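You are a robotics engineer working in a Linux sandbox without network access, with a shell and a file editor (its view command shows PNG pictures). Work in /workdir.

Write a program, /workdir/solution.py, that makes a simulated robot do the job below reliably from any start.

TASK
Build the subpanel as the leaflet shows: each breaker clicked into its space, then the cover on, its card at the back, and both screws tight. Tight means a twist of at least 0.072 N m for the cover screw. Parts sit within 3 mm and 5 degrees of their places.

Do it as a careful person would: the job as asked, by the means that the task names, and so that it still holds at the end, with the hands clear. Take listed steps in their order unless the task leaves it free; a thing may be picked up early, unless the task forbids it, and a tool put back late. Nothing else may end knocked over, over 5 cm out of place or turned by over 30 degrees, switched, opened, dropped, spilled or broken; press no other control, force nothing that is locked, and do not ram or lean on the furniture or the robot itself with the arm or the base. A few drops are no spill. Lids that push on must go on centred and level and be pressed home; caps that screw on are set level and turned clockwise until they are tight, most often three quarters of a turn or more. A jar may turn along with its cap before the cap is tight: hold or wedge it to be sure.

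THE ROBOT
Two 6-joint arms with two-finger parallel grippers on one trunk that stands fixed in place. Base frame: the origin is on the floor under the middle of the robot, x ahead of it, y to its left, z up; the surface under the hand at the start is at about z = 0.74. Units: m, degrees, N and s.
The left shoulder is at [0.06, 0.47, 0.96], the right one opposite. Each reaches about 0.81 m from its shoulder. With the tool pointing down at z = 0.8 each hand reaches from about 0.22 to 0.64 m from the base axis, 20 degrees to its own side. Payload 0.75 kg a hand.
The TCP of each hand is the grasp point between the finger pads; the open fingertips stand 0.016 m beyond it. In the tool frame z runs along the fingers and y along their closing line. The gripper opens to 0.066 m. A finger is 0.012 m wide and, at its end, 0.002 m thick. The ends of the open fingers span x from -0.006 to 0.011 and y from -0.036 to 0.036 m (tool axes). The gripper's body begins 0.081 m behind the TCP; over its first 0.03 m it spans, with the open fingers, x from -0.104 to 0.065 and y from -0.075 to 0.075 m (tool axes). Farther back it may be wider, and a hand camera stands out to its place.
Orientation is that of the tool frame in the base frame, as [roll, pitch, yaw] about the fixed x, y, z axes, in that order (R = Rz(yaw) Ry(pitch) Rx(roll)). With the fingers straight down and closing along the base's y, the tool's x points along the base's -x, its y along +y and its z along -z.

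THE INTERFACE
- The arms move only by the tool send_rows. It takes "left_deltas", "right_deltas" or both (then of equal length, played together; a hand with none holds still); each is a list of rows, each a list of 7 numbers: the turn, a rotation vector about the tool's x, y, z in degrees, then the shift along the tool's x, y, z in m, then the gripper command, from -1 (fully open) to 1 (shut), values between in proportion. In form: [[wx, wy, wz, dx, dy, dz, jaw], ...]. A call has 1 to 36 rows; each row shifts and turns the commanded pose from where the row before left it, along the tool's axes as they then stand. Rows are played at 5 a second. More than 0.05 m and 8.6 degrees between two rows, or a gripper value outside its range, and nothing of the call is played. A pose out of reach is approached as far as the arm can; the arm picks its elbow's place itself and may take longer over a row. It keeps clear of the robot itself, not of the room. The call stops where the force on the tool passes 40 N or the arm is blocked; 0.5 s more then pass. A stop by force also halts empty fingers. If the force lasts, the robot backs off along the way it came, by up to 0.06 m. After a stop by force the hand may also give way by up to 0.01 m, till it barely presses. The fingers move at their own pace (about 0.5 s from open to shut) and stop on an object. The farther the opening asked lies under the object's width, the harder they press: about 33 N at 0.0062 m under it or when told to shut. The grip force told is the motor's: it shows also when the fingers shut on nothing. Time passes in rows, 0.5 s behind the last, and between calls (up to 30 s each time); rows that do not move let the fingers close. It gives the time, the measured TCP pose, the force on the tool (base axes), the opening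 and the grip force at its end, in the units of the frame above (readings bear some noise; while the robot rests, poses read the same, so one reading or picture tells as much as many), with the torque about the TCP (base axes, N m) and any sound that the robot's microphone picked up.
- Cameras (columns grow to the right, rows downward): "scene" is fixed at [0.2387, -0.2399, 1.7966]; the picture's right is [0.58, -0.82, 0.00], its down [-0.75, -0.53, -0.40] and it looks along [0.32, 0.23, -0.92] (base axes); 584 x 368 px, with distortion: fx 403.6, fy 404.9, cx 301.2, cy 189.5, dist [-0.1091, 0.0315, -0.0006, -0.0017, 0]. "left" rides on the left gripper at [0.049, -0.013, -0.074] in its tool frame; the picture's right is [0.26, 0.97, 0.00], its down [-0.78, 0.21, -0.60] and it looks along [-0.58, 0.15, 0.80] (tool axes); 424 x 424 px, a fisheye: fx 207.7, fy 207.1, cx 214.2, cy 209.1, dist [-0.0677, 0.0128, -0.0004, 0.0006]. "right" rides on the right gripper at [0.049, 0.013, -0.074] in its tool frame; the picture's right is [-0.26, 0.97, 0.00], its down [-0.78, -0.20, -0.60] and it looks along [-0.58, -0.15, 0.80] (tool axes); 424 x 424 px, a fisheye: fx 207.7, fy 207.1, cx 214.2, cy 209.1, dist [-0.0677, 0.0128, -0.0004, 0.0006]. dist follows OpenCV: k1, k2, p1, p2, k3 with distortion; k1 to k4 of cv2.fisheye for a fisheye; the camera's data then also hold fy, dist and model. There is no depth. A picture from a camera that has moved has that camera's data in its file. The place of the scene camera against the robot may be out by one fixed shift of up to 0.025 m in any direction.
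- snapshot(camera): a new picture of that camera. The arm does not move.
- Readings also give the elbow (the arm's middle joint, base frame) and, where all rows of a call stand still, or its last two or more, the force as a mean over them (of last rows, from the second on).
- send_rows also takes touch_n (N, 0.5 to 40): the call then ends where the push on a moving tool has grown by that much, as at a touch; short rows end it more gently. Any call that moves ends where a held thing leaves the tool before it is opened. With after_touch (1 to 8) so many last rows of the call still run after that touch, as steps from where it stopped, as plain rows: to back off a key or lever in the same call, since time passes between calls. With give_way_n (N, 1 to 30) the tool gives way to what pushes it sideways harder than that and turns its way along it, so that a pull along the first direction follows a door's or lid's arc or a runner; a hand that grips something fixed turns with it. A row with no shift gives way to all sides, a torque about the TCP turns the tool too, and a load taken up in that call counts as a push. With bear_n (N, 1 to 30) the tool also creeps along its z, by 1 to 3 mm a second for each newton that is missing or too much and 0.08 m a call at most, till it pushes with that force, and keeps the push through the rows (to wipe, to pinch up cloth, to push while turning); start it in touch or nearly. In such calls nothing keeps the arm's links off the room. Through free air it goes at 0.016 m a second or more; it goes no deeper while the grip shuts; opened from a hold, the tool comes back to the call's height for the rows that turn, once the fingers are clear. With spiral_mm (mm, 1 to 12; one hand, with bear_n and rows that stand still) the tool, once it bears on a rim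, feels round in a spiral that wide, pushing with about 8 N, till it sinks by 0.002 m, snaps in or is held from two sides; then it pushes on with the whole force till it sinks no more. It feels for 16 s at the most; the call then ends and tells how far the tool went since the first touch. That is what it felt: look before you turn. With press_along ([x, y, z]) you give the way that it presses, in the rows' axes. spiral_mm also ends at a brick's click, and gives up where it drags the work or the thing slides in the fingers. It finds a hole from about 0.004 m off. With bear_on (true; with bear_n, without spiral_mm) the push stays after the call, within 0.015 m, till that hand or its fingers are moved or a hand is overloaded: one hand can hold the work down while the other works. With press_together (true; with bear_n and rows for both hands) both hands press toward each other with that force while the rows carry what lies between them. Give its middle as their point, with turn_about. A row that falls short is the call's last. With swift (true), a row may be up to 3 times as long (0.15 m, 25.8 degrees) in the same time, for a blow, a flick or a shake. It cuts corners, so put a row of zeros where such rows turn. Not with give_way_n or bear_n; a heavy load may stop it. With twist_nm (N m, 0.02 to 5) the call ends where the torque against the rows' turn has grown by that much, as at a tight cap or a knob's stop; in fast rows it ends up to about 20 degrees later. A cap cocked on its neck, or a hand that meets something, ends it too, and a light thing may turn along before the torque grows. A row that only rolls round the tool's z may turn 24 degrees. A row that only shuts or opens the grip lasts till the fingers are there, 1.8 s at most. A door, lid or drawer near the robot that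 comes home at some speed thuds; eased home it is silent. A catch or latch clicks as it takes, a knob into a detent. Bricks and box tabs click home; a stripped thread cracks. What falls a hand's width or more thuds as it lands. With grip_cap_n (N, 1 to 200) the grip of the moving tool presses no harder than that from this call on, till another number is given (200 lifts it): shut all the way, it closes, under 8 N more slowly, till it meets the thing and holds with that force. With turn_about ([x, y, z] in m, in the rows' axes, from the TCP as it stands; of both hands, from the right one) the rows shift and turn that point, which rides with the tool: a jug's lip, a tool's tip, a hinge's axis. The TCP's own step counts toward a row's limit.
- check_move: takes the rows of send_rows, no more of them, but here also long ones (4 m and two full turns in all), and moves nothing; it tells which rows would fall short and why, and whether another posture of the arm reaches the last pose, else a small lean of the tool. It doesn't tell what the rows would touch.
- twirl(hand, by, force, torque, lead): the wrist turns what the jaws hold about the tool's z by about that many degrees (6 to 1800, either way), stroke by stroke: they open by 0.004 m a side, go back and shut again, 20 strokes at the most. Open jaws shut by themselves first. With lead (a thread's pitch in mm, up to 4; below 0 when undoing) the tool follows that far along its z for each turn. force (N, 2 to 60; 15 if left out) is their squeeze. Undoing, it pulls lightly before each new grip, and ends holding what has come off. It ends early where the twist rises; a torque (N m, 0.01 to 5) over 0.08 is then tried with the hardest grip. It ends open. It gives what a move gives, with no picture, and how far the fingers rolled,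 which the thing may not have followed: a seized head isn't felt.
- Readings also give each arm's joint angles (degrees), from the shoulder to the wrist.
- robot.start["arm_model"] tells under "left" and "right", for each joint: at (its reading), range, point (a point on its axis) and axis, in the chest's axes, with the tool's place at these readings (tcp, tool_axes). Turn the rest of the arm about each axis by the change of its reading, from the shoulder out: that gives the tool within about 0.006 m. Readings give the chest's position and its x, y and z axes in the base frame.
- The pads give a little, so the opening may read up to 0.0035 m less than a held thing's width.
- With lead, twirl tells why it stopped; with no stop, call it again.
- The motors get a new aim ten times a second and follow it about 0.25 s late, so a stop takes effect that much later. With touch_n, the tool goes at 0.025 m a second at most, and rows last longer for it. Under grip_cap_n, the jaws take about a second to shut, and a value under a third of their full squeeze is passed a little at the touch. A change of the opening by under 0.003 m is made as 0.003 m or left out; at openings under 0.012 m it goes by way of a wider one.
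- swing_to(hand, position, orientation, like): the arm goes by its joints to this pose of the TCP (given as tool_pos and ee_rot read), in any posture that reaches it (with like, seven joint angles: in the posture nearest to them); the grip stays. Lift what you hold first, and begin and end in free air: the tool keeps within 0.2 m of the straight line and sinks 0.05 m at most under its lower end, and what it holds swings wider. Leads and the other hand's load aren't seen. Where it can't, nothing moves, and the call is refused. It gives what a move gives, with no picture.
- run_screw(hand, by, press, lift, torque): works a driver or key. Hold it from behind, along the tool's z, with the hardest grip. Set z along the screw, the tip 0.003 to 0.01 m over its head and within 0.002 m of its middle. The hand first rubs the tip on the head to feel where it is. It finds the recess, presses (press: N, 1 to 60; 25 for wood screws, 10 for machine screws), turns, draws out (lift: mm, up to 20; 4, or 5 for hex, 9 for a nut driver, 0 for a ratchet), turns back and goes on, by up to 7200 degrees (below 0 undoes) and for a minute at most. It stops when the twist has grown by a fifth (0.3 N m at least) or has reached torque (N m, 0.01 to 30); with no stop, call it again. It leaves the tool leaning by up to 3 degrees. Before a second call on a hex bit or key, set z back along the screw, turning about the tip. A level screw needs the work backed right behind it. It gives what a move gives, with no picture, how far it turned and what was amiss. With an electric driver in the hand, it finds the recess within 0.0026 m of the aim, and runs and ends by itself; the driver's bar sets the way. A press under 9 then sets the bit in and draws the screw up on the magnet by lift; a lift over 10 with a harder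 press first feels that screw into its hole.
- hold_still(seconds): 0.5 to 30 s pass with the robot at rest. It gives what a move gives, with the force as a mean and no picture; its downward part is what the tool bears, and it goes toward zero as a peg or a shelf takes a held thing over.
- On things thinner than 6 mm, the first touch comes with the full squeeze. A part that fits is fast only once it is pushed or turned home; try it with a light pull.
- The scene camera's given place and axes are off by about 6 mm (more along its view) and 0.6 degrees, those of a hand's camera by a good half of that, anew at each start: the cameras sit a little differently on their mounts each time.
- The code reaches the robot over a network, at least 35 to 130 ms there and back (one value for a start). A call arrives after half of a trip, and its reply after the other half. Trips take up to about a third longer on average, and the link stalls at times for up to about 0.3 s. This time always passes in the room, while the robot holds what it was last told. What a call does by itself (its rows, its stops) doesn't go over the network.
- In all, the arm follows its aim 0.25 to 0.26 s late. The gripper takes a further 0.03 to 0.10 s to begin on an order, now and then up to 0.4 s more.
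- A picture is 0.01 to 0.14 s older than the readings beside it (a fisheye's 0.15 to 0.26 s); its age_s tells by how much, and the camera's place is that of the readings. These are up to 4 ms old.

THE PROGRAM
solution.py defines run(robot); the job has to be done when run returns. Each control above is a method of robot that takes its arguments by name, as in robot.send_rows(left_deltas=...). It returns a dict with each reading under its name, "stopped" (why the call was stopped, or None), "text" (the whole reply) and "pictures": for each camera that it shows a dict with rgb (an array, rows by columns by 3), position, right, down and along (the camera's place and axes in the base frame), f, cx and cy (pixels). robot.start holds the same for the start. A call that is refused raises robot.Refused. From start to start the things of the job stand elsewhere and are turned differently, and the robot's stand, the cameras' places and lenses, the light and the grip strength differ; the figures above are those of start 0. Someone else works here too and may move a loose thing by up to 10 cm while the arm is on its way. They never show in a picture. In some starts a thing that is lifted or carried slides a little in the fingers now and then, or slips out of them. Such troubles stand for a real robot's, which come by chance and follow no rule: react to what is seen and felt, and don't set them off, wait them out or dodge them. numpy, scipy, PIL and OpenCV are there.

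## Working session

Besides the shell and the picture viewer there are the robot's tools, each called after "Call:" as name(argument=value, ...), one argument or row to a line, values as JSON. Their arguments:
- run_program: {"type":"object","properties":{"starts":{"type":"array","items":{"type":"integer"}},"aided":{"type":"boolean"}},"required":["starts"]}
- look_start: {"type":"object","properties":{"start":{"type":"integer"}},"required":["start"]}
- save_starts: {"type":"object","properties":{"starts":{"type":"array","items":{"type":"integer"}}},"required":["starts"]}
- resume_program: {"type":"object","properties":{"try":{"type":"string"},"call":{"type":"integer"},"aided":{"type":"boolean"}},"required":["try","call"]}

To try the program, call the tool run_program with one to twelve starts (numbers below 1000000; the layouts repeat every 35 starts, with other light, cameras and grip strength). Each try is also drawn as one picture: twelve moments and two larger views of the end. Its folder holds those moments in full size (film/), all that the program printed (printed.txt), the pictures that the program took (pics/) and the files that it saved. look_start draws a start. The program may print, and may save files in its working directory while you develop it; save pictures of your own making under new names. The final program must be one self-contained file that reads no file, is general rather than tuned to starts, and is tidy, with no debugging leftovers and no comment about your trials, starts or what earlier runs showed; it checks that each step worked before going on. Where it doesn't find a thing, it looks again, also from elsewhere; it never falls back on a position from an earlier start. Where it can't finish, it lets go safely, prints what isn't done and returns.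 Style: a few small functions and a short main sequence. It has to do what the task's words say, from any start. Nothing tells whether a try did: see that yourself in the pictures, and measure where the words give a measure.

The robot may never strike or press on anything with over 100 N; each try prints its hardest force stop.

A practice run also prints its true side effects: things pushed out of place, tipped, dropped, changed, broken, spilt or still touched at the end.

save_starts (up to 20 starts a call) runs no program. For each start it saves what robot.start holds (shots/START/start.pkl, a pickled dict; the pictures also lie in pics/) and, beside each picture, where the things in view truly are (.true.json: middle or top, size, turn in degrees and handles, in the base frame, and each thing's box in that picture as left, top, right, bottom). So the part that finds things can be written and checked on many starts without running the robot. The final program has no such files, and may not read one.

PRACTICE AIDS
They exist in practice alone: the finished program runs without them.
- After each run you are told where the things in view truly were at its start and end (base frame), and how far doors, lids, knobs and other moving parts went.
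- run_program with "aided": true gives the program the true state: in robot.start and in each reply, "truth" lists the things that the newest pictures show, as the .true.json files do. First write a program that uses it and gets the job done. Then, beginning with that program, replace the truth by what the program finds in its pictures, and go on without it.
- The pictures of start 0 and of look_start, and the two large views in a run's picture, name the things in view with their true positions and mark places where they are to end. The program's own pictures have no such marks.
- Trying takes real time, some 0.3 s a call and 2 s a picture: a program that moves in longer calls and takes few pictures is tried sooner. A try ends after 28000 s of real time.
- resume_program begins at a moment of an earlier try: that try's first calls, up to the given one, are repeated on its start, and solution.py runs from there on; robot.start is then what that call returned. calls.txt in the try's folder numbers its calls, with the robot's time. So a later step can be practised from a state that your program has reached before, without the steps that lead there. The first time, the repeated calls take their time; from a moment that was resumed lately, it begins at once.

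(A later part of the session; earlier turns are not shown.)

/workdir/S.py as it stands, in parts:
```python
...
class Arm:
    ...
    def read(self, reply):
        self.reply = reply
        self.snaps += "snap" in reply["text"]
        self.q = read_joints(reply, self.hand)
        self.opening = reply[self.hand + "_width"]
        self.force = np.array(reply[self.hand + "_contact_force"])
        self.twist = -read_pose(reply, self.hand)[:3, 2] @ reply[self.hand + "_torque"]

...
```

```bash
cd /workdir; cat t_v2.py; awk -F'[][ ]' '$2>=1125' runs/048_start85/log.txt | cut -c1-170 | grep -v -E "confirm box" | awk '!(/inspect|on cover|hunt/ && $1==p){print} {p=$1}' | head -90
```

```text
from vw import *
ims=[]
for a in sys.argv[4:]:
    r,*n=a.split(':')
    for v in chosen(load(r),n):
        th=v.things;c=th[0].middle if th[0].solid.radius<.12 else apply(v.tool,[.003,0,.03]);h=int(sys.argv[2]);sc=int(sys.argv[3])
        u=np.round(v.pixels(c)).astype(int);u=np.clip(u,h,423-h);im=cv2.resize((255*(v.rgb[u[1]-h:u[1]+h,u[0]-h:u[0]+h]/255.)**.8).astype(np.uint8),None,fx=sc,fy=sc,interpolation=cv2.INTER_CUBIC)
        for p in v.pixels(outline(th[0],v,th[1:])[0]): cv2.circle(im,tuple(np.round((p-u+h+.5)*sc-.5).astype(int).tolist()),0,(0,255,0),-1)
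        cv2.putText(im,v.tag,(3,14),0,.45,(255,255,0));ims.append(im)
sheet(ims,int(sys.argv[1]))
[1133 2183s] inspect screw 0.0108 [-0.6  1.6 -0.   0.  -0.  -7.9] v171 truth cover screw holder [  4.1 -20.2 -11. ] tilt 0
[1142 2200s] on cover screw 0.3332  v174 truth cover screw [ 2.9 -3.7 -8.2] tilt 86
[1151 2226s] on cover screw 0.25  v177 truth double breaker [-57.8 -64.5 -24.8] tilt 0
[1151 2226s] surveyed ('box', array([ 0.317, -0.17 ,  0.788])) ('leaflet', array([ 0.839, -0.149,  0.876])) ('driver', array([ 0.28 , -0.573,  0.753])) ('stand', array([0
[1161 2252s] twirl [ 0.3  0.4 -0.1] 0.003 None [0.3 1.  0.3] 0.01 
[1167 2260s] twirl [ 0.2 -0.6  0.9] 0.003 None [-0.1  0.4  1.3] -0.02 
[1179 2276s] twirl [1.1 0.9 1.9] 0.0029 None [1.4 1.4 2.2] -0.06 
[1189 2289s] twirl [1.3 0.9 2.3] 0.0029 None [1.9 1.3 2.7] -0.0 
[1194 2296s] run down screw 0  v185 truth cover screw [ 3.   8.9 10.7] tilt 86
[1205 2328s] inspect screw 0.6279 [-0.3 -1.4  0.  -0.  -0.   3.8] v186 truth cover screw [ 4.2  2.9 -0.5] tilt 82
[1218 2352s] pinched screw 0.0078  v189 truth cover screw [ 3.7  1.9 -0.5] tilt 82
[1219 2354s] taken screw 0.0078 [ -6.   -3.1 -23.7  -0.2   1.4   0.1]
[1235 2391s] inspect screw 0.6876 [  1.7   0.    0.   -0.    0.  -10.1] v190 truth cover screw [ 3.7  0.1 -0.5] tilt 82
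[1244 2414s] inspect screw 0.6785 [-0.   0.   0.  -0.   0.  -1.3] v193 truth cover screw [ 3.6  0.2 -0.5] tilt 82
[1253 2432s] pinched screw 0.0078  v196 truth cover screw [ 3.2  0.5 -0.5] tilt 82
[1254 2435s] taken screw 0.0078 [  0.5  -0.2 -16.3   0.1  -0.5  -0. ]
[1254 2435s] facing (-0.002, np.float64(-15.352752981237813), 205) [32.4308 34.7445 93.8294  3.0226 92.9732  8.5076]
[1264 2454s] hover [-0.2123 -0.1695  5.8251 -0.1946 -0.195   0.0972] [ 1.9 -1.9 18.2]
[1266 2460s]   tap 0.002 [ 0.6941 -1.735   4.3146  0.3503 -0.1496  0.3016] [ 4.8  1.  17. ]
[1272 2467s] hover [ 1.4697  0.664   3.87   -0.1439 -0.2969  0.1977] [-2.1 -4.1 10.5]
[1274 2473s]   tap 0.002 [-0.1046 -1.5322  2.3011  0.3484  0.3571  0.5761] [ 0.3 -1.5 11.9]
[1280 2480s] hover [ 0.1622  0.0148  2.223  -0.2249  0.1812  0.    ] [2.6 0.1 3.4]
[1282 2485s]   tap 0.002 [ 0.9082 -0.3052 -2.6406  0.1568 -0.0449  0.6787] [2.1 1.  2.2]
[1283 2487s]   tap 0.004 [ 0.9131 -0.688  -4.2409 -0.074  -0.1116  0.3728] [ 0.4 -0.5  1.6]
[1285 2491s]   tap 0.006 [ 0.2375 -1.8299 -4.9177 -0.148   0.0786  0.0709] [3.4 0.8 8. ]
[1287 2496s]   tap 0.008 [ 1.635   0.5864 -5.0334  0.1334 -0.2529  0.4313] [-5.3 -4.3  6.1]
[1293 2505s] hover [ 0.7631 -0.5953  2.296  -0.0003 -0.2352 -0.0832] [-2.7 -0.1  2. ]
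[1294 2507s]   tap 0.002 [ 1.0796  0.8901 -1.8051  0.2686 -0.3665  0.1832] [-3.8 -2.7  2.2]
[1295 2508s]   tap 0.004 [-0.6409 -0.8458 -3.1083 -0.1331 -0.1778 -0.0542] [1.1 0.6 1.9]
[1297 2513s]   tap 0.006 [ 1.9923  0.0098 -4.8122  0.6318 -0.2688  0.4226] [-1.4 -0.9  4.6]
[1298 2515s]    !! send_rows  heard: thud
[1298 2515s]   tap 0.008 [-0.8114  0.2584 -7.6916  0.0104  0.0642  0.3232] [ 1.9 -0.1  4.2]
[1300 2520s]   tap 0.01 [ 1.2282  0.6377 -7.582   0.3269 -0.1455  0.1187] [-3.3 -2.2  8.8]
[1303 2523s] entered screw   v202 truth cover screw [ 3.6 -3.9  2.4] tilt 82
[1314 2542s] twirl [ 0.1 -0.7 -0.5] 0.0 None [1.3 0.2 0.7] -0.01 
[1322 2552s] twirl [ 0.1 -0.4 -1.1] 0.0023 None [ 0.5 -0.4 -1.2] -0.02 
[1329 2562s] twirl [0.6 0.5 0.1] 0.0025 None [-0.  -0.  -1.3] -0.0 
[1339 2575s] twirl [-0.4  0.  -0.2] 0.0025 None [-0.  -0.7 -0.5] -0.03 
[1344 2582s] run down screw 0  v208 truth cover screw [ 2.  -2.3 10.4] tilt 82
[1344 2582s] SETBACK the screw is not in its hole
[1433 2760s] inspect screw 0.0 [-9.7 -8.8  0.  -0.   0.  -8. ] v209 truth panel screwdriver [-125.9   81.2   11.5] tilt 22
[1442 2782s] inspect screw 0.0112 [ 4.8  3.9  0.  -0.   0.   4.1] v212 truth cover screw holder [  0.8  17.  -11. ] tilt 0
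[1451 2803s] inspect screw 0.0124 [-0.5  1.3 -0.   0.  -0.   6.1] v215 truth cover screw holder [  4.  -20.4 -11. ] tilt 0
[1460 2824s] on cover screw 0.4005  v218 truth cover screw [12.3  0.7 -8.1] tilt 82
[1470 2854s] on cover screw 0.25  v221 truth double breaker [ 40.4 -69.5 -25. ] tilt 0
[1470 2854s] surveyed ('box', array([ 0.318, -0.169,  0.788])) ('leaflet', array([ 0.838, -0.146,  0.876])) ('driver', array([ 0.281, -0.574,  0.752])) ('stand', array([0
[1481 2878s] twirl [-0.3  0.7  1. ] 0.0 None [-0.4  0.9  1.2] -0.01 
[1490 2890s] twirl [-0.1  0.6  0.2] 0.0 None [1.3 0.  2.5] 0.05 
[1500 2903s] twirl [ 1.  -0.2  0.1] 0.0023 None [ 1.2 -0.5  0.3] -0.01 
[1509 2915s] twirl [-0.2 -0.3  0.5] 0.0026 None [-0.3 -0.7  0.1] -0.06 
[1514 2922s] run down screw 0  v229 truth cover screw [ 3.  -2.2 10.4] tilt 82
[1514 2922s] SETBACK no screw can be taken
[1603 3106s] inspect screw 0.0167 [ 3.8  3.4  0.  -0.   0.  -8. ] v230 truth cover screw holder [ -0.3  17.5 -11. ] tilt 0
[1612 3127s] inspect screw 0.0221 [ 0.1  1.8  0.   0.  -0.   7.9] v233 truth cover screw holder [  3.4 -20.9 -11. ] tilt 0
[1621 3148s] on cover screw 0.3508  v236 truth cover screw [12.2  0.3 -8.5] tilt 82
[1631 3176s] on cover screw 0.25  v239 truth double breaker [ 27.6 -68.9 -24.9] tilt 0
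[1631 3176s] surveyed ('box', array([ 0.317, -0.169,  0.788])) ('leaflet', array([ 0.837, -0.149,  0.877])) ('driver', array([ 0.28 , -0.574,  0.752])) ('stand', array([0
[1645 3204s] twirl [0.  0.4 0.6] 0.0 None [0.9 1.1 1.6] 0.03 
[1655 3217s] twirl [-0.6 -0.3 -0.5] 0.0023 None [-0.4 -0.7 -0.4] 0.0 
[1663 3228s] twirl [ 0.1 -0.3 -0.9] 0.0025 None [-0.1 -0.3 -1.2] -0.0 
[1672 3240s] twirl [-0.2 -0.7  0.7] 0.0 None [ 1.8 -0.7  4.5] 0.01 
[1677 3246s] run down screw 0  v247 truth cover screw [ 3.2 -2.1 10.5] tilt 82
[1677 3246s] SETBACK no screw can be taken
[1760 3413s] inspect screw 0.0052 [ -1.2  12.3  -0.   -0.    0.  -96. ] v248 truth cover screw [15.8 -6.4 -0.5] tilt 82
[1769 3433s] inspect screw 0.013 [ 0.6  1.1 -0.   0.  -0.   0.9] v249 truth cover screw holder [  2.9 -20.1 -11. ] tilt 0
[1778 3457s] inspect screw 0.0259 [ 3.   3.9  0.  -0.   0.   7.9] v252 truth cover screw holder [  0.5  17.  -11. ] tilt 0
[1787 3475s] on cover screw 0.4121  v255 truth cover screw [12.7 -2.  -8.1] tilt 82
[1796 3500s] on cover screw 0.25  v258 truth double breaker [-47.1 -64.6 -24.8] tilt 0
[1796 3500s] surveyed ('box', array([ 0.318, -0.169,  0.788])) ('leaflet', array([ 0.837, -0.148,  0.876])) ('driver', array([ 0.279, -0.572,  0.752])) ('stand', array([0
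[1808 3527s] twirl [ 0.6 -0.2  0.3] 0.0 None [2.1 1.1 1.1] 0.03 
[1816 3538s] twirl [ 0.4 -0.3 -0. ] 0.0 None [1.2 0.5 3. ] 0.04 
[1824 3549s] twirl [-0.3  0.5 -0.1] 0.0026 None [-0.5  0.3  0.4] -0.01 
[1831 3558s] twirl [-0.5 -0.5 -0.3] 0.0026 None [-0.6 -0.6 -0.3] 0.04 
[1836 3565s] run down screw 0  v266 truth cover screw [ 3.  -2.4 10.4] tilt 82
[1836 3565s] SETBACK no screw can be taken
[1925 3750s] inspect screw 0.0203 [ 1.4  3.8  0.  -0.  -0.  -2.2] v267 truth cover screw holder [  2.1 -22.9 -11. ] tilt 0
[1934 3770s] inspect screw 0.0145 [ 4.6  3.9  0.  -0.   0.   7.9] v270 truth cover screw holder [  1.   16.9 -11. ] tilt 0
[1943 3788s] on cover screw 0.4166  v273 truth cover screw [12.3 -0.7 -8.1] tilt 82
[1952 3812s] on cover screw 0.249  v276 truth double breaker [-53.  -63.9 -25. ] tilt 0
[1952 3812s] surveyed ('box', array([ 0.317, -0.169,  0.788])) ('leaflet', array([ 0.836, -0.148,  0.877])) ('driver', array([ 0.281, -0.574,  0.752])) ('stand', array([0
[1965 3840s] twirl [ 0.2 -0.6  1.3] 0.0 None [ 0.2 -0.7  1.4] -0.01 
[1973 3851s] twirl [-0.4 -0.4 -1.5] 0.0026 None [-0.6 -0.5 -1.2] -0.02 
[1982 3863s] twirl [-0.3  0.2 -0.3] 0.0 None [1.7 0.2 3.8] -0.01 
[1992 3876s] twirl [0.8 0.8 1.7] 0.0 None [-0.9  0.7 -1.7] -0.03 
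[1997 3883s] run down screw 0  v284 truth cover screw [ 1.9 15.6 10.4] tilt 82
[1997 3883s] SETBACK no screw can be taken
[2087 4070s] inspect screw 0.0148 [-0.4  3.3  0.   0.  -0.   4.2] v285 truth cover screw holder [  3.9  18.1 -11. ] tilt 0
[2096 4092s] inspect screw 0.0215 [ 3.   4.9  0.  -0.   0.   3.7] v288 truth cover screw holder [  0.5 -23.5 -11. ] tilt 0
[2105 4110s] on cover screw 0.4771  v291 truth cover screw [ 1.1  0.2 -0.5] tilt 82
[2115 4139s] on cover screw 0.25  v294 truth double breaker [ 38.7 -70.5 -25.3] tilt 0
```

```bash
cd /workdir; rm -f v/a.png; python3 t_v2.py 4 70 3 048_start85:147:148:149:150:151:152:153:154; cat src/f_hunt.py
```

```text
# ---------------------------------------------------------------- finding a part that lies anyhow

FREE = np.array([0.006, 0.006, 0.006, 8, 8, 8])
BEARINGS = unit(np.array([v for v in itertools.product(range(-2, 3), repeat=3) if np.abs(v).max() == 2], float))


class Surprise:
    """What a view shows that the known things don't explain: for each paint, the log odds that a pixel has it instead."""

    def __init__(self, view, things):
        pixels = np.stack(np.meshgrid(*[np.arange(1.0, n, 3) for n in view.rgb.shape[1::-1]]), -1)
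        depth, paint, owner = (a.reshape(pixels.shape[:2]) for a in trace(view, view.rays(pixels).reshape(-1, 3), things))
        known = (paint < HIDDEN) & ~np.isin(owner, [k for k, thing in enumerate(things) if thing.name == "leaflet"])
        fits = np.log(0.1 + likeness(sample(view.tones, pixels)[..., None, :], np.arange(HIDDEN)))
        nearby = cv2.dilate(np.uint8(paint[..., None] == np.arange(HIDDEN)), np.ones((3, 3)))
        self.odds = (fits - np.where(nearby, fits, -2.3).max(-1, keepdims=True)) * known[..., None]
        self.view, self.depth = view, depth * known

    def at(self, points, paints):
        """The odds for these paints at these points, weighted by how large they show."""
        u, v = np.moveaxis(np.clip(self.view.pixels(points) / 3, 0, np.array(self.depth.shape[::-1]) - 1).astype(int), -1, 0)
        away = norm(points - self.view.camera[:3, 3], axis=-1)
        return self.odds[v, u, paints] * (away < self.depth[v, u] + 0.004) / (away ** 2 + 0.01)


@functools.lru_cache(None)
def aspects(solid):
    """For each bearing, points of a solid that show from there, their paints and the area that they cover."""
    screen, found = grid(*[-solid.radius, solid.radius] * 2, solid.radius / 30, 2 * solid.radius).reshape(-1, 3), []
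    for bearing in BEARINGS:
        origins = solid.middle + Rotation.align_vectors([bearing], [Z])[0].apply(screen)
        depth, paint = solid.cast(origins, -bearing[None])
        hits = np.flatnonzero(np.isfinite(depth))
        some = hits[np.linspace(0, len(hits) - 1, 89).astype(int)]
        found.append((origins[some] - depth[some, None] * bearing, paint[some], len(hits)))
    return [np.array(column) for column in zip(*found)]


def evidence(solid, turns, middles, surprises):
    """How much better each of these poses of a solid explains the views."""
    (points, paints, areas), R, total = aspects(solid), turns.as_matrix(), 0
    for surprise in surprises:
        k = (np.einsum("ni,nij->nj", surprise.view.camera[:3, 3] - middles, R) @ BEARINGS.T).argmax(1)
        shown = (points[k] - solid.middle) @ R.transpose(0, 2, 1) + middles[:, None]
        total = total + areas[k] * surprise.at(shown, paints[k]).mean(1)
    return total


def guesses(solid, surprises, cells, chance, count=2000):
    """Random poses of a solid, each with a point of one of its paints in a cell where the views agree on that paint."""
    points, paints, _ = aspects(solid)
    for paint in np.unique(paints):
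        votes = sum(np.clip(surprise.at(cells, paint), -10, 20) for surprise in surprises)
        anchors = cells[np.argsort(-votes)[(600 * chance.random(count) ** 3).astype(int)]]
        turns = Rotation.random(count, chance)
        yield turns, anchors - turns.apply(chance.choice(points[paints == paint], count) - solid.middle)


def search(part, views, things, spot, cell=0.005):
    """The pose near a spot, clear of the known things, in which a part explains the views best; and how well it fits."""
    chance, solid, surprises = np.random.default_rng(), part.solid, [Surprise(view, things) for view in views]
    area = np.repeat(spot[:2], 2) + [-0.17, 0.17] * 2
    cells = np.stack([grid(*area, cell, height) for height in BENCH + cell * np.arange(-1, 32)], 2)
    taken = (cells[..., 2] < BENCH) | np.array([np.any([thing.solid.distance(apply(inv(thing.pose), row.reshape(-1, 3))) < 0
                                                        for thing in things], 0) for row in cells]).reshape(cells.shape[:3])

    def rated(turns, middles):
        inner = (solid.inner[::3] - solid.middle) @ turns.as_matrix().transpose(0, 2, 1) + middles[:, None]
        index = np.clip(np.round((inner - cells[0, 0, 0]) / cell).astype(int), 0, np.array(taken.shape) - 1)
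        clash = taken[tuple(np.moveaxis(index, -1, 0))].mean(1) + (part.name == "cover") * (turns.apply(Z)[:, 2] < 0.3)
        return (evidence(solid, turns, middles, surprises) + 2e4) * np.exp(-3 * clash)
    turns, middles = zip(*guesses(solid, surprises, cells[~taken], chance))
    turns, middles = Rotation.concatenate(turns), np.vstack(middles)
    scores = rated(turns, middles)
    for count, size in zip(np.geomspace(300, 6, 36).astype(int), np.geomspace(0.4, 0.04, 36)):
        parents = np.argsort(-scores)[:count].repeat(1 + 900 // count).reshape(count, -1)
        steps = size * chance.normal(size=parents.shape + (6,)) * chance.random(parents.shape + (1,))
        steps[:, 0] = 0
        turns = Rotation.from_rotvec(steps.reshape(-1, 6)[:, 3:]) * turns[parents.ravel()]
        middles = middles[parents.ravel()] + 0.03 * steps.reshape(-1, 6)[:, :3]
        scores = rated(turns, middles)
        best = scores.reshape(count, -1).argmax(1) + parents.shape[1] * np.arange(count)
        turns, middles, scores = turns[best], middles[best], scores[best]
    options = [part.at(frame(R, middle - R @ solid.middle)) for R, middle in zip(turns.as_matrix(), middles)]
    log("search", scores.round())
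    match, best = max(((fit(option, views, things, loose=FREE), option) for option in options), key=lambda hit: hit[0])
    if part.name == "driver":
        best.pose = best.pose @ frame(rot(Z, heading(best.pose[2])))
    flat = resting(best.at(frame(Rotation.align_vectors([Z], [top_side(best)])[0].as_matrix()) @ best.pose), best.middle, 0)
    return match, flat if fit(flat, views, things) > 0.9 * match else best
```

View /workdir/v/a.png

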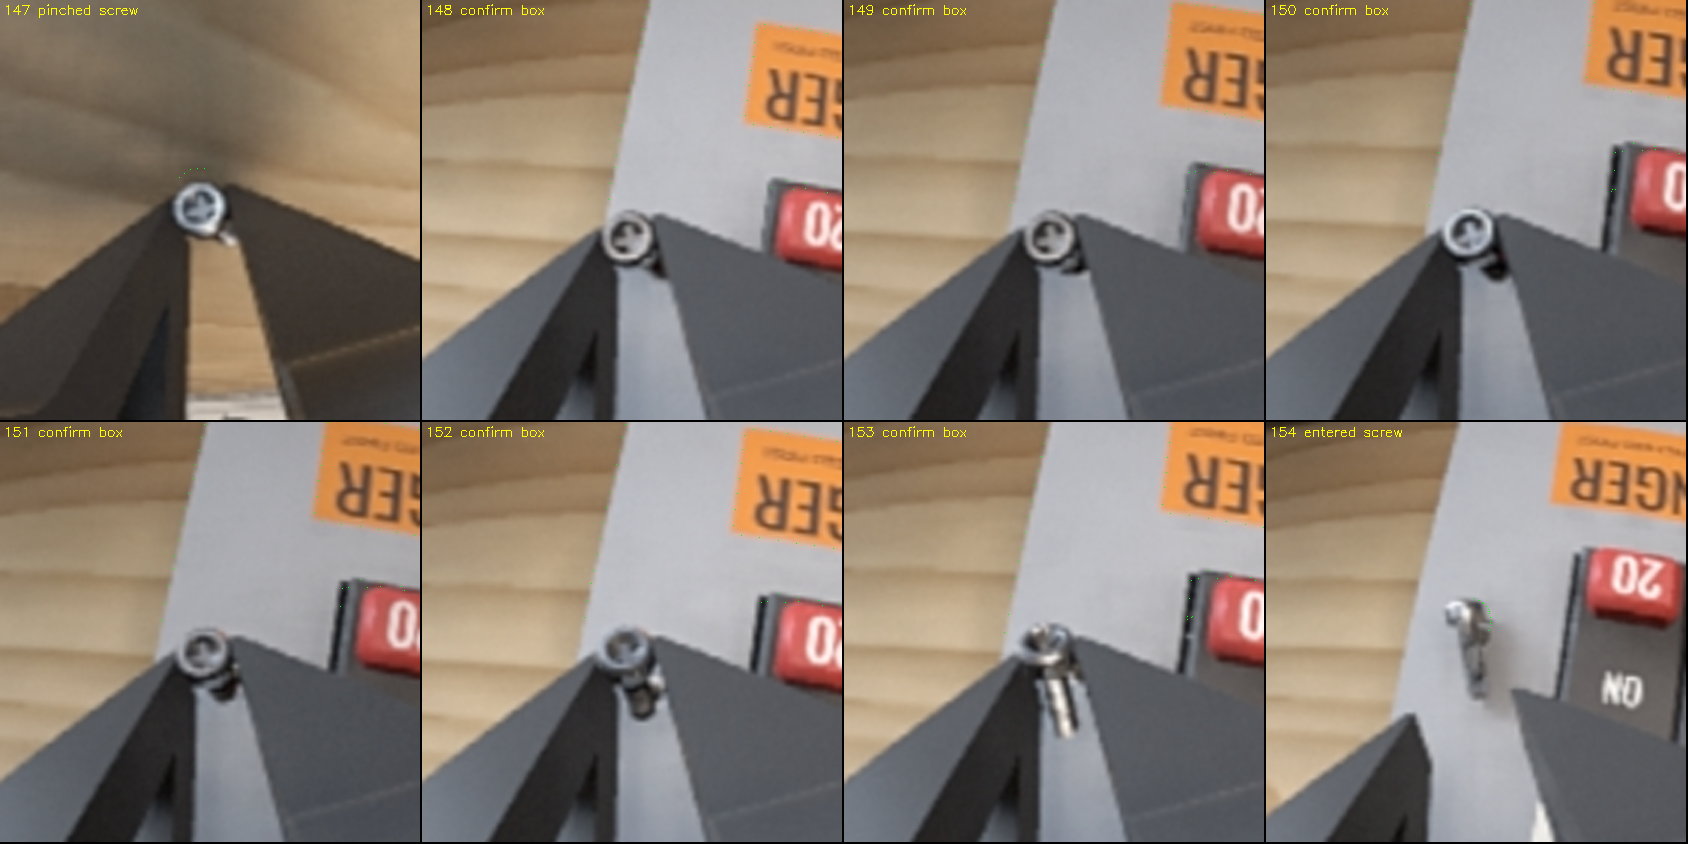

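```bash
cd /workdir; grep -n "def fit_screw" -B3 -A75 src/f_find.py
```

```text
236-    return plain
237-
238-
239:def fit_screw(screw, views, others, turns):
240-    """Moves a screw, turned by one of these angles, onto the metal in the views; tells how well it then matches."""
241-    def cover(pose, own, moves):
242-        return np.mean([sample(view.metal, view.pixels(apply(pose, own) + moves)).mean(1) for view in views], axis=0)
243-    ends = [] if upright(screw) else [np.array([0.003 * Y, -0.003 * Y, 0 * Y]) + z * Z for z in (-0.006, 0.029)]
244-    for span, yaws in ((0.003 if upright(screw) else 0.008, [0] if upright(screw) else turns), (0.0012, range(-8, 9, 2))):
245-        moves, best = grid(*[-span, 1.01 * span] * 2, span / 6, 0).reshape(-1, 1, 3), (-1, None)
246-        for yaw in yaws:
247-            pose = shift(*screw.middle) @ frame(rot(Z, yaw)) @ shift(*-screw.middle) @ screw.pose
248-            share = cover(pose, SCREW_FILL, moves) - 0.5 * sum(cover(pose, end, moves) for end in ends)
249-            best = max(best, (share.max(), shift(*moves[share.argmax(), 0]) @ pose), key=lambda hit: hit[0])
250-        screw.pose = best[1]
251-    if on_cover(screw):
252-        return min(cover(screw.pose, SCREW_FILL[SCREW_FILL[:, 2] // 0.0075 == third], np.zeros((1, 1, 3)))[0] for third in range(3))
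253-    refine(screw, [as_metal(view) for view in views], others, LYING, reach=(3, 2))
254-    return best[0]
255-
256-
257-def find_on_cover(views, box, side):
258-    """The screw, lying or standing near one of the cover's holes, that fits the views best; and how well it does."""
259-    views, lying = [over_steel(view, box) for view in views], lifted(resting(Thing("screw", SCREW, frame(rot(Y, 82))), np.zeros(3), 0).pose, -BENCH)
260-    poses = ([shift(*spot) @ lying for spot in grid(-0.048, 0.05, -0.012, 0.013, 0.012, 0).reshape(-1, 3)]
261-             + [shift(*spot) for spot in grid(-0.012, 0.013, -0.012, 0.013, 0.006, 0).reshape(-1, 3)])
262-    screws = [Thing("screw", SCREW, box.pose @ hole(side) @ pose) for pose in poses]
263-    return max(((fit_screw(screw, views, [box], range(0, 360, 15)) * (screw.room([box]) > -0.002), screw) for screw in screws),
264-               key=lambda hit: hit[0])
```

```bash
cd /workdir; cat > t_f.py <<'E'
import glob,re
for r in sorted(glob.glob('runs/04[4-8]_*')):
    L=open(r+'/log.txt').read().split('\n')
    out=[];on=False
    for l in L:
        if 'facing' in l: on=True; out.append('\n    |')
        if 'entered screw' in l: on=False; out.append('=>'+l.split('truth')[-1][12:])
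        if 'SETBACK' in l and on: on=False; out.append(l[-30:])
        if on and 'hover' in l: out.append(' /')
        if on and '  tap ' in l:
            v=re.findall(r'\[([^\]]*)\]',l)[1].split(); out.append('%.0f'%-float(v[2]))
    if out: print(r[5:],' '.join(out)[:700])
E
python3 t_f.py; for s in 87 88; do echo == $s; awk -F'[][ ]' '$2>=900' runs/048_start$s/log.txt | cut -c1-150 | grep -v -E "confirm box|held cover|watched|  off|tap|hover|twirl" | awk '!(/inspect|on cover|hunt/ && $1==p){print} {p=$1}' | head -40; done
```

```text
046_start35 
    |  / 2 4 5 8 => [-3.2 -3.1 -3. ] tilt 0 
    |  / 2 5 6 8 => [-2.  -2.3 -2. ] tilt 0
046_start41 
    |  / 4 5 8 9 => [-10.   -2.1  -3. ] tilt 0 
    |  / 3 3 3  / 1 3 3  / 3 3 3  / 1 3 3  / -0 3 3  / 1 3 3  / 1 3 5 5  / 1 3 4 4  / 2 2 4 6 => [-15.    3.1   3. ] tilt 78
046_start42 
    |  / 3 4 4 4  / 1 4 7 7 => [ 5.  -3.2 -2.4] tilt 0 
    |  / 1 6 7 8 => [ 6.6 -2.1 -2. ] tilt 0
046_start46 
    |  / 0 1  / 2 3 4 8 => [ 1.4  1.5 -3. ] tilt 0 
    |  / 2 4 6 9 => [ 1.9  1.1 -2. ] tilt 0
046_start47 
    |  / 3 4 6 9 => [-3.3 -2.4 -2.7] tilt 0 
    |  / 2 7 7 8 => [-2.  -1.4 -2. ] tilt 0
046_start53 
    |  / 1 1  / -1  / 1 1  / 2 5 7 9 => [-0.7  1.3 -2. ] tilt 0
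046_start54 
    |  / 4 3 7 10 => [ 0.7  0.2 -2.1] tilt 0 
    |  / -0 4 4 6 => [ 6.7 -5.6  3. ] tilt 78 
    |  / 2 -2 he screw is not in the fingers
046_start55 
    |  / 3 5 8 8 => [ 3.3 -1.9 -1.9] tilt 0 
    |  / 5 5 5 5  / 5 5 5 6 => [-3.8 -1.6  3. ] tilt 78
046_start64 
    |  / 3 3 8 8 => [-5.8 -1.4 -2.7] tilt 0 
    |  / 1 1  / 2 4 7 7 => [-6.  -0.1 -2. ] tilt 0
047_start54 
    |  / 2 6 6 9 11 => [ 0.6 -0.3 -2.6] tilt 0 
    | [207 1494s] SETBACK forced
048_start70 
    |  / 2 4 6 9 10 => [-3.6 -4.3 -2.7] tilt 0 
    |  / 1 1  / 2 5 6 7 10 => [-3.2 -3.4 -2.2] tilt 0
048_start73 
    |  / 1 1  / 3 3 4 4  / 3 3 4 4  / 2 3 5 7 9 => [-0.5 -2.3 -2.6] tilt 0 
    |  / 4 4 7 8 10 => [ 1.4  0.9 -2.2] tilt 0
048_start79 
    |  / 2 3 3  / 1 1  / 1 1  / 1 1  / 1 2 2  / 2 3 3  / 2 3 5 5  / 0 4 5 7 8 => [5.8 0.2 2.3] tilt 83 
    |  / -5  / -4  / -4  / 3 5 5 5  / 2 4 6 7 9 => [-1.   6.7  2.7] tilt 88 
    |  / -5  / -3  / -3  / 3 4 5 5  / 4 5 5 5  / 3 4 5 5  / 3 5 5 7 7  / 3 6 8 7 10 => [-1.3  5.3  1.8] tilt 87
048_start80 
    | 775 1469s] SETBACK forced drop 
    |  / 2 4 5 10 11 => [ 0.7 -3.5 -2.4] tilt 0 
    |  / 2 3 5 10 10 => [-6.4  0.9  3. ] tilt 83
048_start83 
    |  / 2 4 7 8 9 => [ 1.5 -2.4 -2.7] tilt 0 
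    |  / 4 5 6 8 10 => [ 0.4 -2.  -3.2] tilt 0
048_start84 
    | 773 1551s] SETBACK forced drop 
    |  / 2 3 8 8 9 => [ 6.1  0.  -1.8] tilt 0 
    |  / 3 3 4 7 10 => [ 6.3  1.1 -2.8] tilt 0
048_start85 
    |  / 1 2 2  / 1 3 4 4  / 2 3 4 5  / 2 5 5 7 7  / 3 5 6 8 8 => [ 7.8 -2.3  1.9] tilt 83 
    |  / -4  / -2  / 3 4 5 5  / 2 3 5 8 8 => [ 3.6 -3.9  2.4] tilt 82 
    |  / 1 4 6 7 8 => [ 2.8 -2.6 -1.7] tilt 0
048_start87 
    | ght arm was stopped on its way 
    |  / 2 2 2  / 2 2 3  / 1 1  / 1 1  / 1 2 2  / 2 2 3  / 2 2 2  / 1 2 3  / 1 3 4 5  / 2 4 5 6 6  / 2 4 6 8 9 => [ 0.9 -0.9  2. ] tilt 82 
    |  / -3  / -2  / 3 3 4 4  / -1  / 2 4 6 6 7  / 3 5 7 10 11 => [-1.1 -3.7 -2.6] tilt 0
048_start88 
    |  / 2 2 6 8 10 => [-2.8 -0.1 -2.4] tilt 0
== 87
[926 1868s] inspect screw 0.7435 [ -10.7   26.1    0.     0.    -0.  -157.2] v128 truth cover screw [-0.9 -3.7 -0.5] tilt 82
[935 1891s] inspect screw 0.7168 [ -10.4   26.8    0.    -0.     0.  -161.2] v131 truth cover screw [-1.7 -4.  -0.5] tilt 82
[935 1891s] surveyed ('box', array([ 0.321, -0.168,  0.789])) ('leaflet', array([ 0.849, -0.084,  0.874])) ('driver', array([ 0.28 , -0.573,  0.752]))
[944 1914s] inspect screw 0.7905 [ 0.5 -0.3  0.   0.   0.  -2.9] v134 truth cover screw [-0.9 -3.2 -0.5] tilt 82
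[951 1929s] pinched screw 0.0078  v137 truth cover screw [-1.6 -3.4 -0.5] tilt 82
[952 1931s] taken screw 0.0078 [ -0.5   0.4 -17.1   0.3   0.1   0.1]
[952 1931s] facing (-0.002, np.float64(-16.090333595910675), 215) [33.7441 35.6908 91.2948  0.6432 96.8745 -1.3117]
[1077 2161s] entered screw   v150 truth cover screw [ 0.9 -0.9  2. ] tilt 82
[1112 2213s] run down screw 0  v156 truth cover screw [ 1.6 -3.   9.5] tilt 82
[1112 2213s] SETBACK the screw is not in its hole
[1201 2403s] inspect screw 0.7658 [  -8.5   26.4    0.    -0.     0.  -151.2] v157 truth cover screw [-1.7 -3.5 -0.5] tilt 82
[1207 2416s] inspect screw 0.2091 [  -3.4   26.4   -0.    -0.     0.  -114.9] v160 truth single breaker [84.2 37.3 50.5] tilt 0
[1210 2422s] inspect screw 0.0 [-10.7  -9.3  -0.    0.   -0.   -8. ] v162 truth cover screw [103.5  37.9  75.5] tilt 82
[1219 2445s] inspect screw 0.0018 [ 0.2  1.3 -0.   0.   0.   4. ] v163 truth cover screw holder [ -3.3  13.9 -11. ] tilt 0
[1228 2466s] inspect screw 0.0025 [ 2.   0.1 -0.   0.  -0.   8. ] v166 truth cover screw holder [ -3.  -24.9 -11. ] tilt 0
[1237 2484s] on cover screw 0.3911  v169 truth cover screw [ 7.3 -7.5 -8.6] tilt 82
[1247 2513s] on cover screw 0.25  v172 truth double breaker [ 42.8 -72.2 -26.1] tilt 0
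[1247 2513s] surveyed ('box', array([ 0.321, -0.168,  0.789])) ('leaflet', array([ 0.849, -0.083,  0.875])) ('driver', array([ 0.28 , -0.574,  0.751])
[1295 2587s] run down screw 0  v180 truth cover screw [ 1.4 -4.   9.7] tilt 82
[1305 2617s] inspect screw 0.7048 [ 0.2  0.7  0.  -0.   0.  -0.3] v181 truth cover screw [-1.9 -4.2 -0.5] tilt 82
[1314 2635s] pinched screw 0.0078  v184 truth cover screw [-2.6 -4.1 -0.5] tilt 82
[1315 2637s] taken screw 0.0078 [ -0.1   0.5 -18.4   0.2   0.3  -0.2]
[1315 2637s] facing (-0.002, np.float64(-12.166620977146923), 205) [30.6203 35.3264 92.0882  4.8108 95.8848  4.1644]
[1377 2742s] entered screw   v192 truth cover screw [-1.1 -3.7 -2.6] tilt 0
[1472 2976s]    !! send_rows stopped in row 2 (right hand): the held thing left the tool; the commanded pose is now the measured one
[1484 3002s]    !! send_rows stopped in row 36 (right hand): the held thing left the tool; the commanded pose is now the measured one
[1500 3031s]    !! send_rows stopped in row 6 (right hand): the held thing left the tool; the commanded pose is now the measured one
[1514 3049s]    !! send_rows stopped in row 3 (right hand): the torque grew by the amount asked; the commanded pose is now the measured one
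[1520 3057s] run down screw 2446.1172  v205 truth cover screw [-1.4 -2.5 -0.6] tilt 0
[1520 3057s] CHECKPOINT in-1
[1564 3116s] run down screw 0  v211 truth double breaker [ -2.  -48.6 -15.2] tilt 0
[1564 3116s] SETBACK no screw can be taken
[1653 3303s] inspect screw 0.0027 [ 2.4  2.2  0.   0.   0.  -2. ] v212 truth cover screw holder [ -3.4  13.  -11. ] tilt 0
[1662 3324s] inspect screw 0.0027 [ 0.6  3.2 -0.   0.  -0.   8. ] v215 truth cover screw holder [ -1.6 -28.  -11. ] tilt 0
[1672 3347s] on cover screw 0.25  v218 truth double breaker [ 30.1 -71.5 -25.8] tilt 0
[1672 3347s] surveyed ('box', array([ 0.321, -0.17 ,  0.789])) ('leaflet', array([ 0.849, -0.082,  0.875])) ('driver', array([ 0.281, -0.574,  0.751])
[1720 3422s] run down screw 0  v226 truth double breaker [ -2.  -48.6 -15.1] tilt 0
[1720 3422s] SETBACK no screw can be taken
[1809 3610s] inspect screw 0.0034 [ 0.7  1.3 -0.   0.  -0.   8. ] v227 truth cover screw holder [ -3.8  13.9 -11. ] tilt 0
[1818 3631s] inspect screw 0.001 [ 1.6  3.  -0.   0.  -0.   8. ] v230 truth cover screw holder [ -2.6 -27.8 -11. ] tilt 0
== 88
[939 1804s] inspect screw 0.0 [-10.7  -8.2   0.    0.    0.   -8.2] v142 truth cover screw [120.5  22.   65.5] tilt 0
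[948 1828s] inspect screw 0.8005 [  -5.3   21.1   -0.    -0.     0.  -150.6] v143 truth cover screw [-0.8  2.7 -0.5] tilt 82
[948 1828s] surveyed ('box', array([ 0.319, -0.172,  0.789])) ('leaflet', array([ 0.865, -0.092,  0.873])) ('driver', array([ 0.284, -0.576,  0.753]))
[948 1828s] SETBACK no screw can be taken
[1037 2017s] inspect screw 0.801 [  -5.3   20.6    0.    -0.     0.  -154.4] v146 truth cover screw [-0.1  2.3 -0.5] tilt 82
[1037 2017s] surveyed ('box', array([ 0.319, -0.171,  0.79 ])) ('leaflet', array([ 0.865, -0.089,  0.875])) ('driver', array([ 0.284, -0.577,  0.752])
[1037 2017s] SETBACK no screw can be taken
[1126 2206s] inspect screw 0.8339 [  -6.3   21.1   -0.    -0.     0.  -162.9] v149 truth cover screw [-0.   2.7 -0.5] tilt 82
[1126 2206s] surveyed ('box', array([ 0.319, -0.172,  0.789])) ('leaflet', array([ 0.865, -0.09 ,  0.874])) ('driver', array([ 0.284, -0.577,  0.752])
[1126 2206s] SETBACK no screw can be taken
[1215 2393s] inspect screw 0.8154 [-15.2   6.2   0.    0.   -0.  128.1] v152 truth cover screw [-0.1  2.5 -0.5] tilt 82
[1215 2393s] surveyed ('box', array([ 0.319, -0.172,  0.789])) ('leaflet', array([ 0.865, -0.09 ,  0.875])) ('driver', array([ 0.284, -0.578,  0.751])
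[1215 2393s] SETBACK no screw can be taken
[1304 2579s] inspect screw 0.7996 [  -5.3   20.1   -0.    -0.     0.  -153.8] v155 truth cover screw [-0.3  2.8 -0.5] tilt 82
[1304 2579s] surveyed ('box', array([ 0.319, -0.172,  0.79 ])) ('leaflet', array([ 0.865, -0.09 ,  0.875])) ('driver', array([ 0.284, -0.578,  0.751])
[1304 2579s] SETBACK no screw can be taken
[1386 2744s] inspect screw 0.0 [-10.6 -10.1   0.    0.    0.   -7.9] v158 truth cover screw [120.4  24.6  65.5] tilt 0
[1395 2767s] inspect screw 0.7864 [  -5.3   20.1   -0.    -0.     0.  -153.3] v159 truth cover screw [-0.4  2.7 -0.5] tilt 82
[1395 2767s] surveyed ('box', array([ 0.319, -0.172,  0.789])) ('leaflet', array([ 0.865, -0.092,  0.873])) ('driver', array([ 0.283, -0.577,  0.751])
[1395 2767s] SETBACK no screw can be taken
[1484 2956s] inspect screw 0.7598 [  -5.6   21.4   -0.    -0.     0.  -166.2] v162 truth cover screw [-0.2  2.7 -0.5] tilt 82
[1484 2956s] surveyed ('box', array([ 0.319, -0.171,  0.789])) ('leaflet', array([ 0.865, -0.09 ,  0.875])) ('driver', array([ 0.284, -0.578,  0.751])
[1484 2956s] SETBACK no screw can be taken
```

```bash
cd /workdir; sed -n 75,158p src/d_shapes.py
```

```text
SPACES = 25.4 * (3.5 - np.arange(8))
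BOX = Solid([block("floor", 79, 134, (0, 3)), block("black", 40.3, 104, (3, 18.5))]
            + [block("steel", (77.2 * s, 79.7 * s), 134.5, (0, RIM)) for s in (1, -1)]
            + [block("steel", 79.7, (132 * s, 134.5 * s), (0, RIM)) for s in (1, -1)]
            + [rod("steel", 10.2, (RIM - 3, RIM), y=BOSS * s) for s in (1, -1)]
            + [rod("dark", 2, (RIM - 3, RIM + 0.1), y=BOSS * s) for s in (1, -1)]
            + [block("copper", (15.3, 30.2), (y - 2.3, y + 2.3), (17, 24)) for y in SPACES], 4)
COVER = Solid([block("steel", (23 * s, 83.2 * s), 138.4, (9.6, SHEET)) for s in (1, -1)]
              + [block("steel", 24, (102.2 * s, 138.4 * s), (9.6, SHEET)) for s in (1, -1)]
              + [block("steel", (81.5 * s, 83.2 * s), 138.4, (0, 9.6)) for s in (1, -1)]
              + [block("steel", 83.2, (136.7 * s, 138.4 * s), (0, 9.6)) for s in (1, -1)]
              + [block("white", (29.9, 66.3), 102.2, (10, SHEET + 0.2)),
                 block("orange", (-66.3, -36.8), (-110, -50.4), (10, SHEET + 0.2)),
                 block("dark", (-54.9, -44.3), 21, (SHEET, 31.5))]
              + [block("dark", 3, (BOSS * s - 3, BOSS * s + 3), (10, SHEET + 0.1)) for s in (1, -1)], 4)
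SCREW = Solid([rod("metal", 2, (0, 18.5)), rod("metal", 4.3, (18.5, 22))], 1)
SCREW_FILL = np.array([point for point in itertools.product(np.arange(-3.5, 4), np.arange(-3.5, 4), np.arange(1, 22, 2))
                       if np.hypot(*point[:2]) < (4.3 if point[2] > 18.5 else 2)]) / 1000
HOLDER = Solid([block("pine", 19, 40, (0, 19))] + [rod("dark", 2, (15, 19.1), y=20 * s) for s in (1, -1)])
DRIVER = Solid([rod("metal", 2.9, (-102, -5)), rod("orange", (10, 12.8, 12.2), (-5, 0, 19.5)),
                rod("dark", (12.2, 15.1, 16.2, 16.3), (19.5, 36, 52, 85)), rod("orange", (16.3, 14.8, 8), (85, 96, 102))], 5)
LEAFLET = Solid([("white", [(x, y, z) for x, z in ((0, 0), (0, 3), (190, 265), (193, 0)) for y in (-210, 210)])], 10)
STAND = Solid([block("stand", (-100, 185), 700, (700, 860))], 40)
UNKNOWN = Solid([block("unknown", 110, 110, (0, 130))], 40)
COLOURS = ("green", "red", "blue", "yellow")
SOLIDS = {"box": BOX, "cover": COVER, "driver": DRIVER, "leaflet": LEAFLET, "screw": SCREW,
          **{colour: breaker_solid(colour) for colour in COLOURS}}


def hole(side):
    """Where in the box a screw's hole meets the cover's face."""
    return LID @ shift(0, side * BOSS / 1000, SHEET / 1000)


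def finger_parts(opening, grown=0.0):
    sections = ((16.5 + grown, 6, 2), (-50, 30, 24), (-75, 30, 24))
    return [("hand", [(3 + a * (half + grown), s * (opening / 2 + b), z) for z, half, thick in sections
                      for a in (1, -1) for b in (-grown, thick + grown)]) for s in (1, -1)]


@functools.lru_cache(None)
def fingers(opening):
    """What the fingers may hide, in the tool frame."""
    return Solid(finger_parts(opening, 1.5), 20)


@functools.lru_cache(None)
def hand_solid(opening):
    """The fingers as they are and the rest of the hand with 5 mm to spare, in the tool frame."""
    housing = [(x, y, z) for x, z in ((-110, -112), (-99, -87), (-70, -83), (-35, -90), (-35, -130), (-82, -142))
               for y in (-27, 27)]
    return Solid(finger_parts(opening) + [block("hand", (-40, 38), 80, (-130, -72)), ("hand", housing),
                                          block("hand", (30, 70), 32, (-115, -70)),
                                          block("hand", 42, 42, (-240, -130))], 9)


class Thing:
    def __init__(self, name, solid, pose):
        self.name, self.solid, self.pose = name, solid, pose

    @property
    def middle(self):
        return apply(self.pose, self.solid.middle)

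    @property
    def lowest(self):
        return (self.solid.corners @ self.pose[2, :3]).min() + self.pose[2, 3]

    def at(self, pose):
        return Thing(self.name, self.solid, pose)

    def room(self, others, enough=0.03):
        """The least distance to any of the others, up to `enough`."""
        for other in others:
            if norm(self.middle - other.middle) < self.solid.radius + other.solid.radius + enough:
                for a, b in ((self, other), (other, self)):
                    points = apply(inv(b.pose) @ a.pose, a.solid.shell)
                    points = points[(abs(points - b.solid.middle) < b.solid.half + enough).all(1)]
                    enough = min(enough, b.solid.distance(points).min()) if len(points) else enough
        return enough


def hand_at(M, opening):
    return Thing("hand", hand_solid(round(opening * 1000)), M)
```

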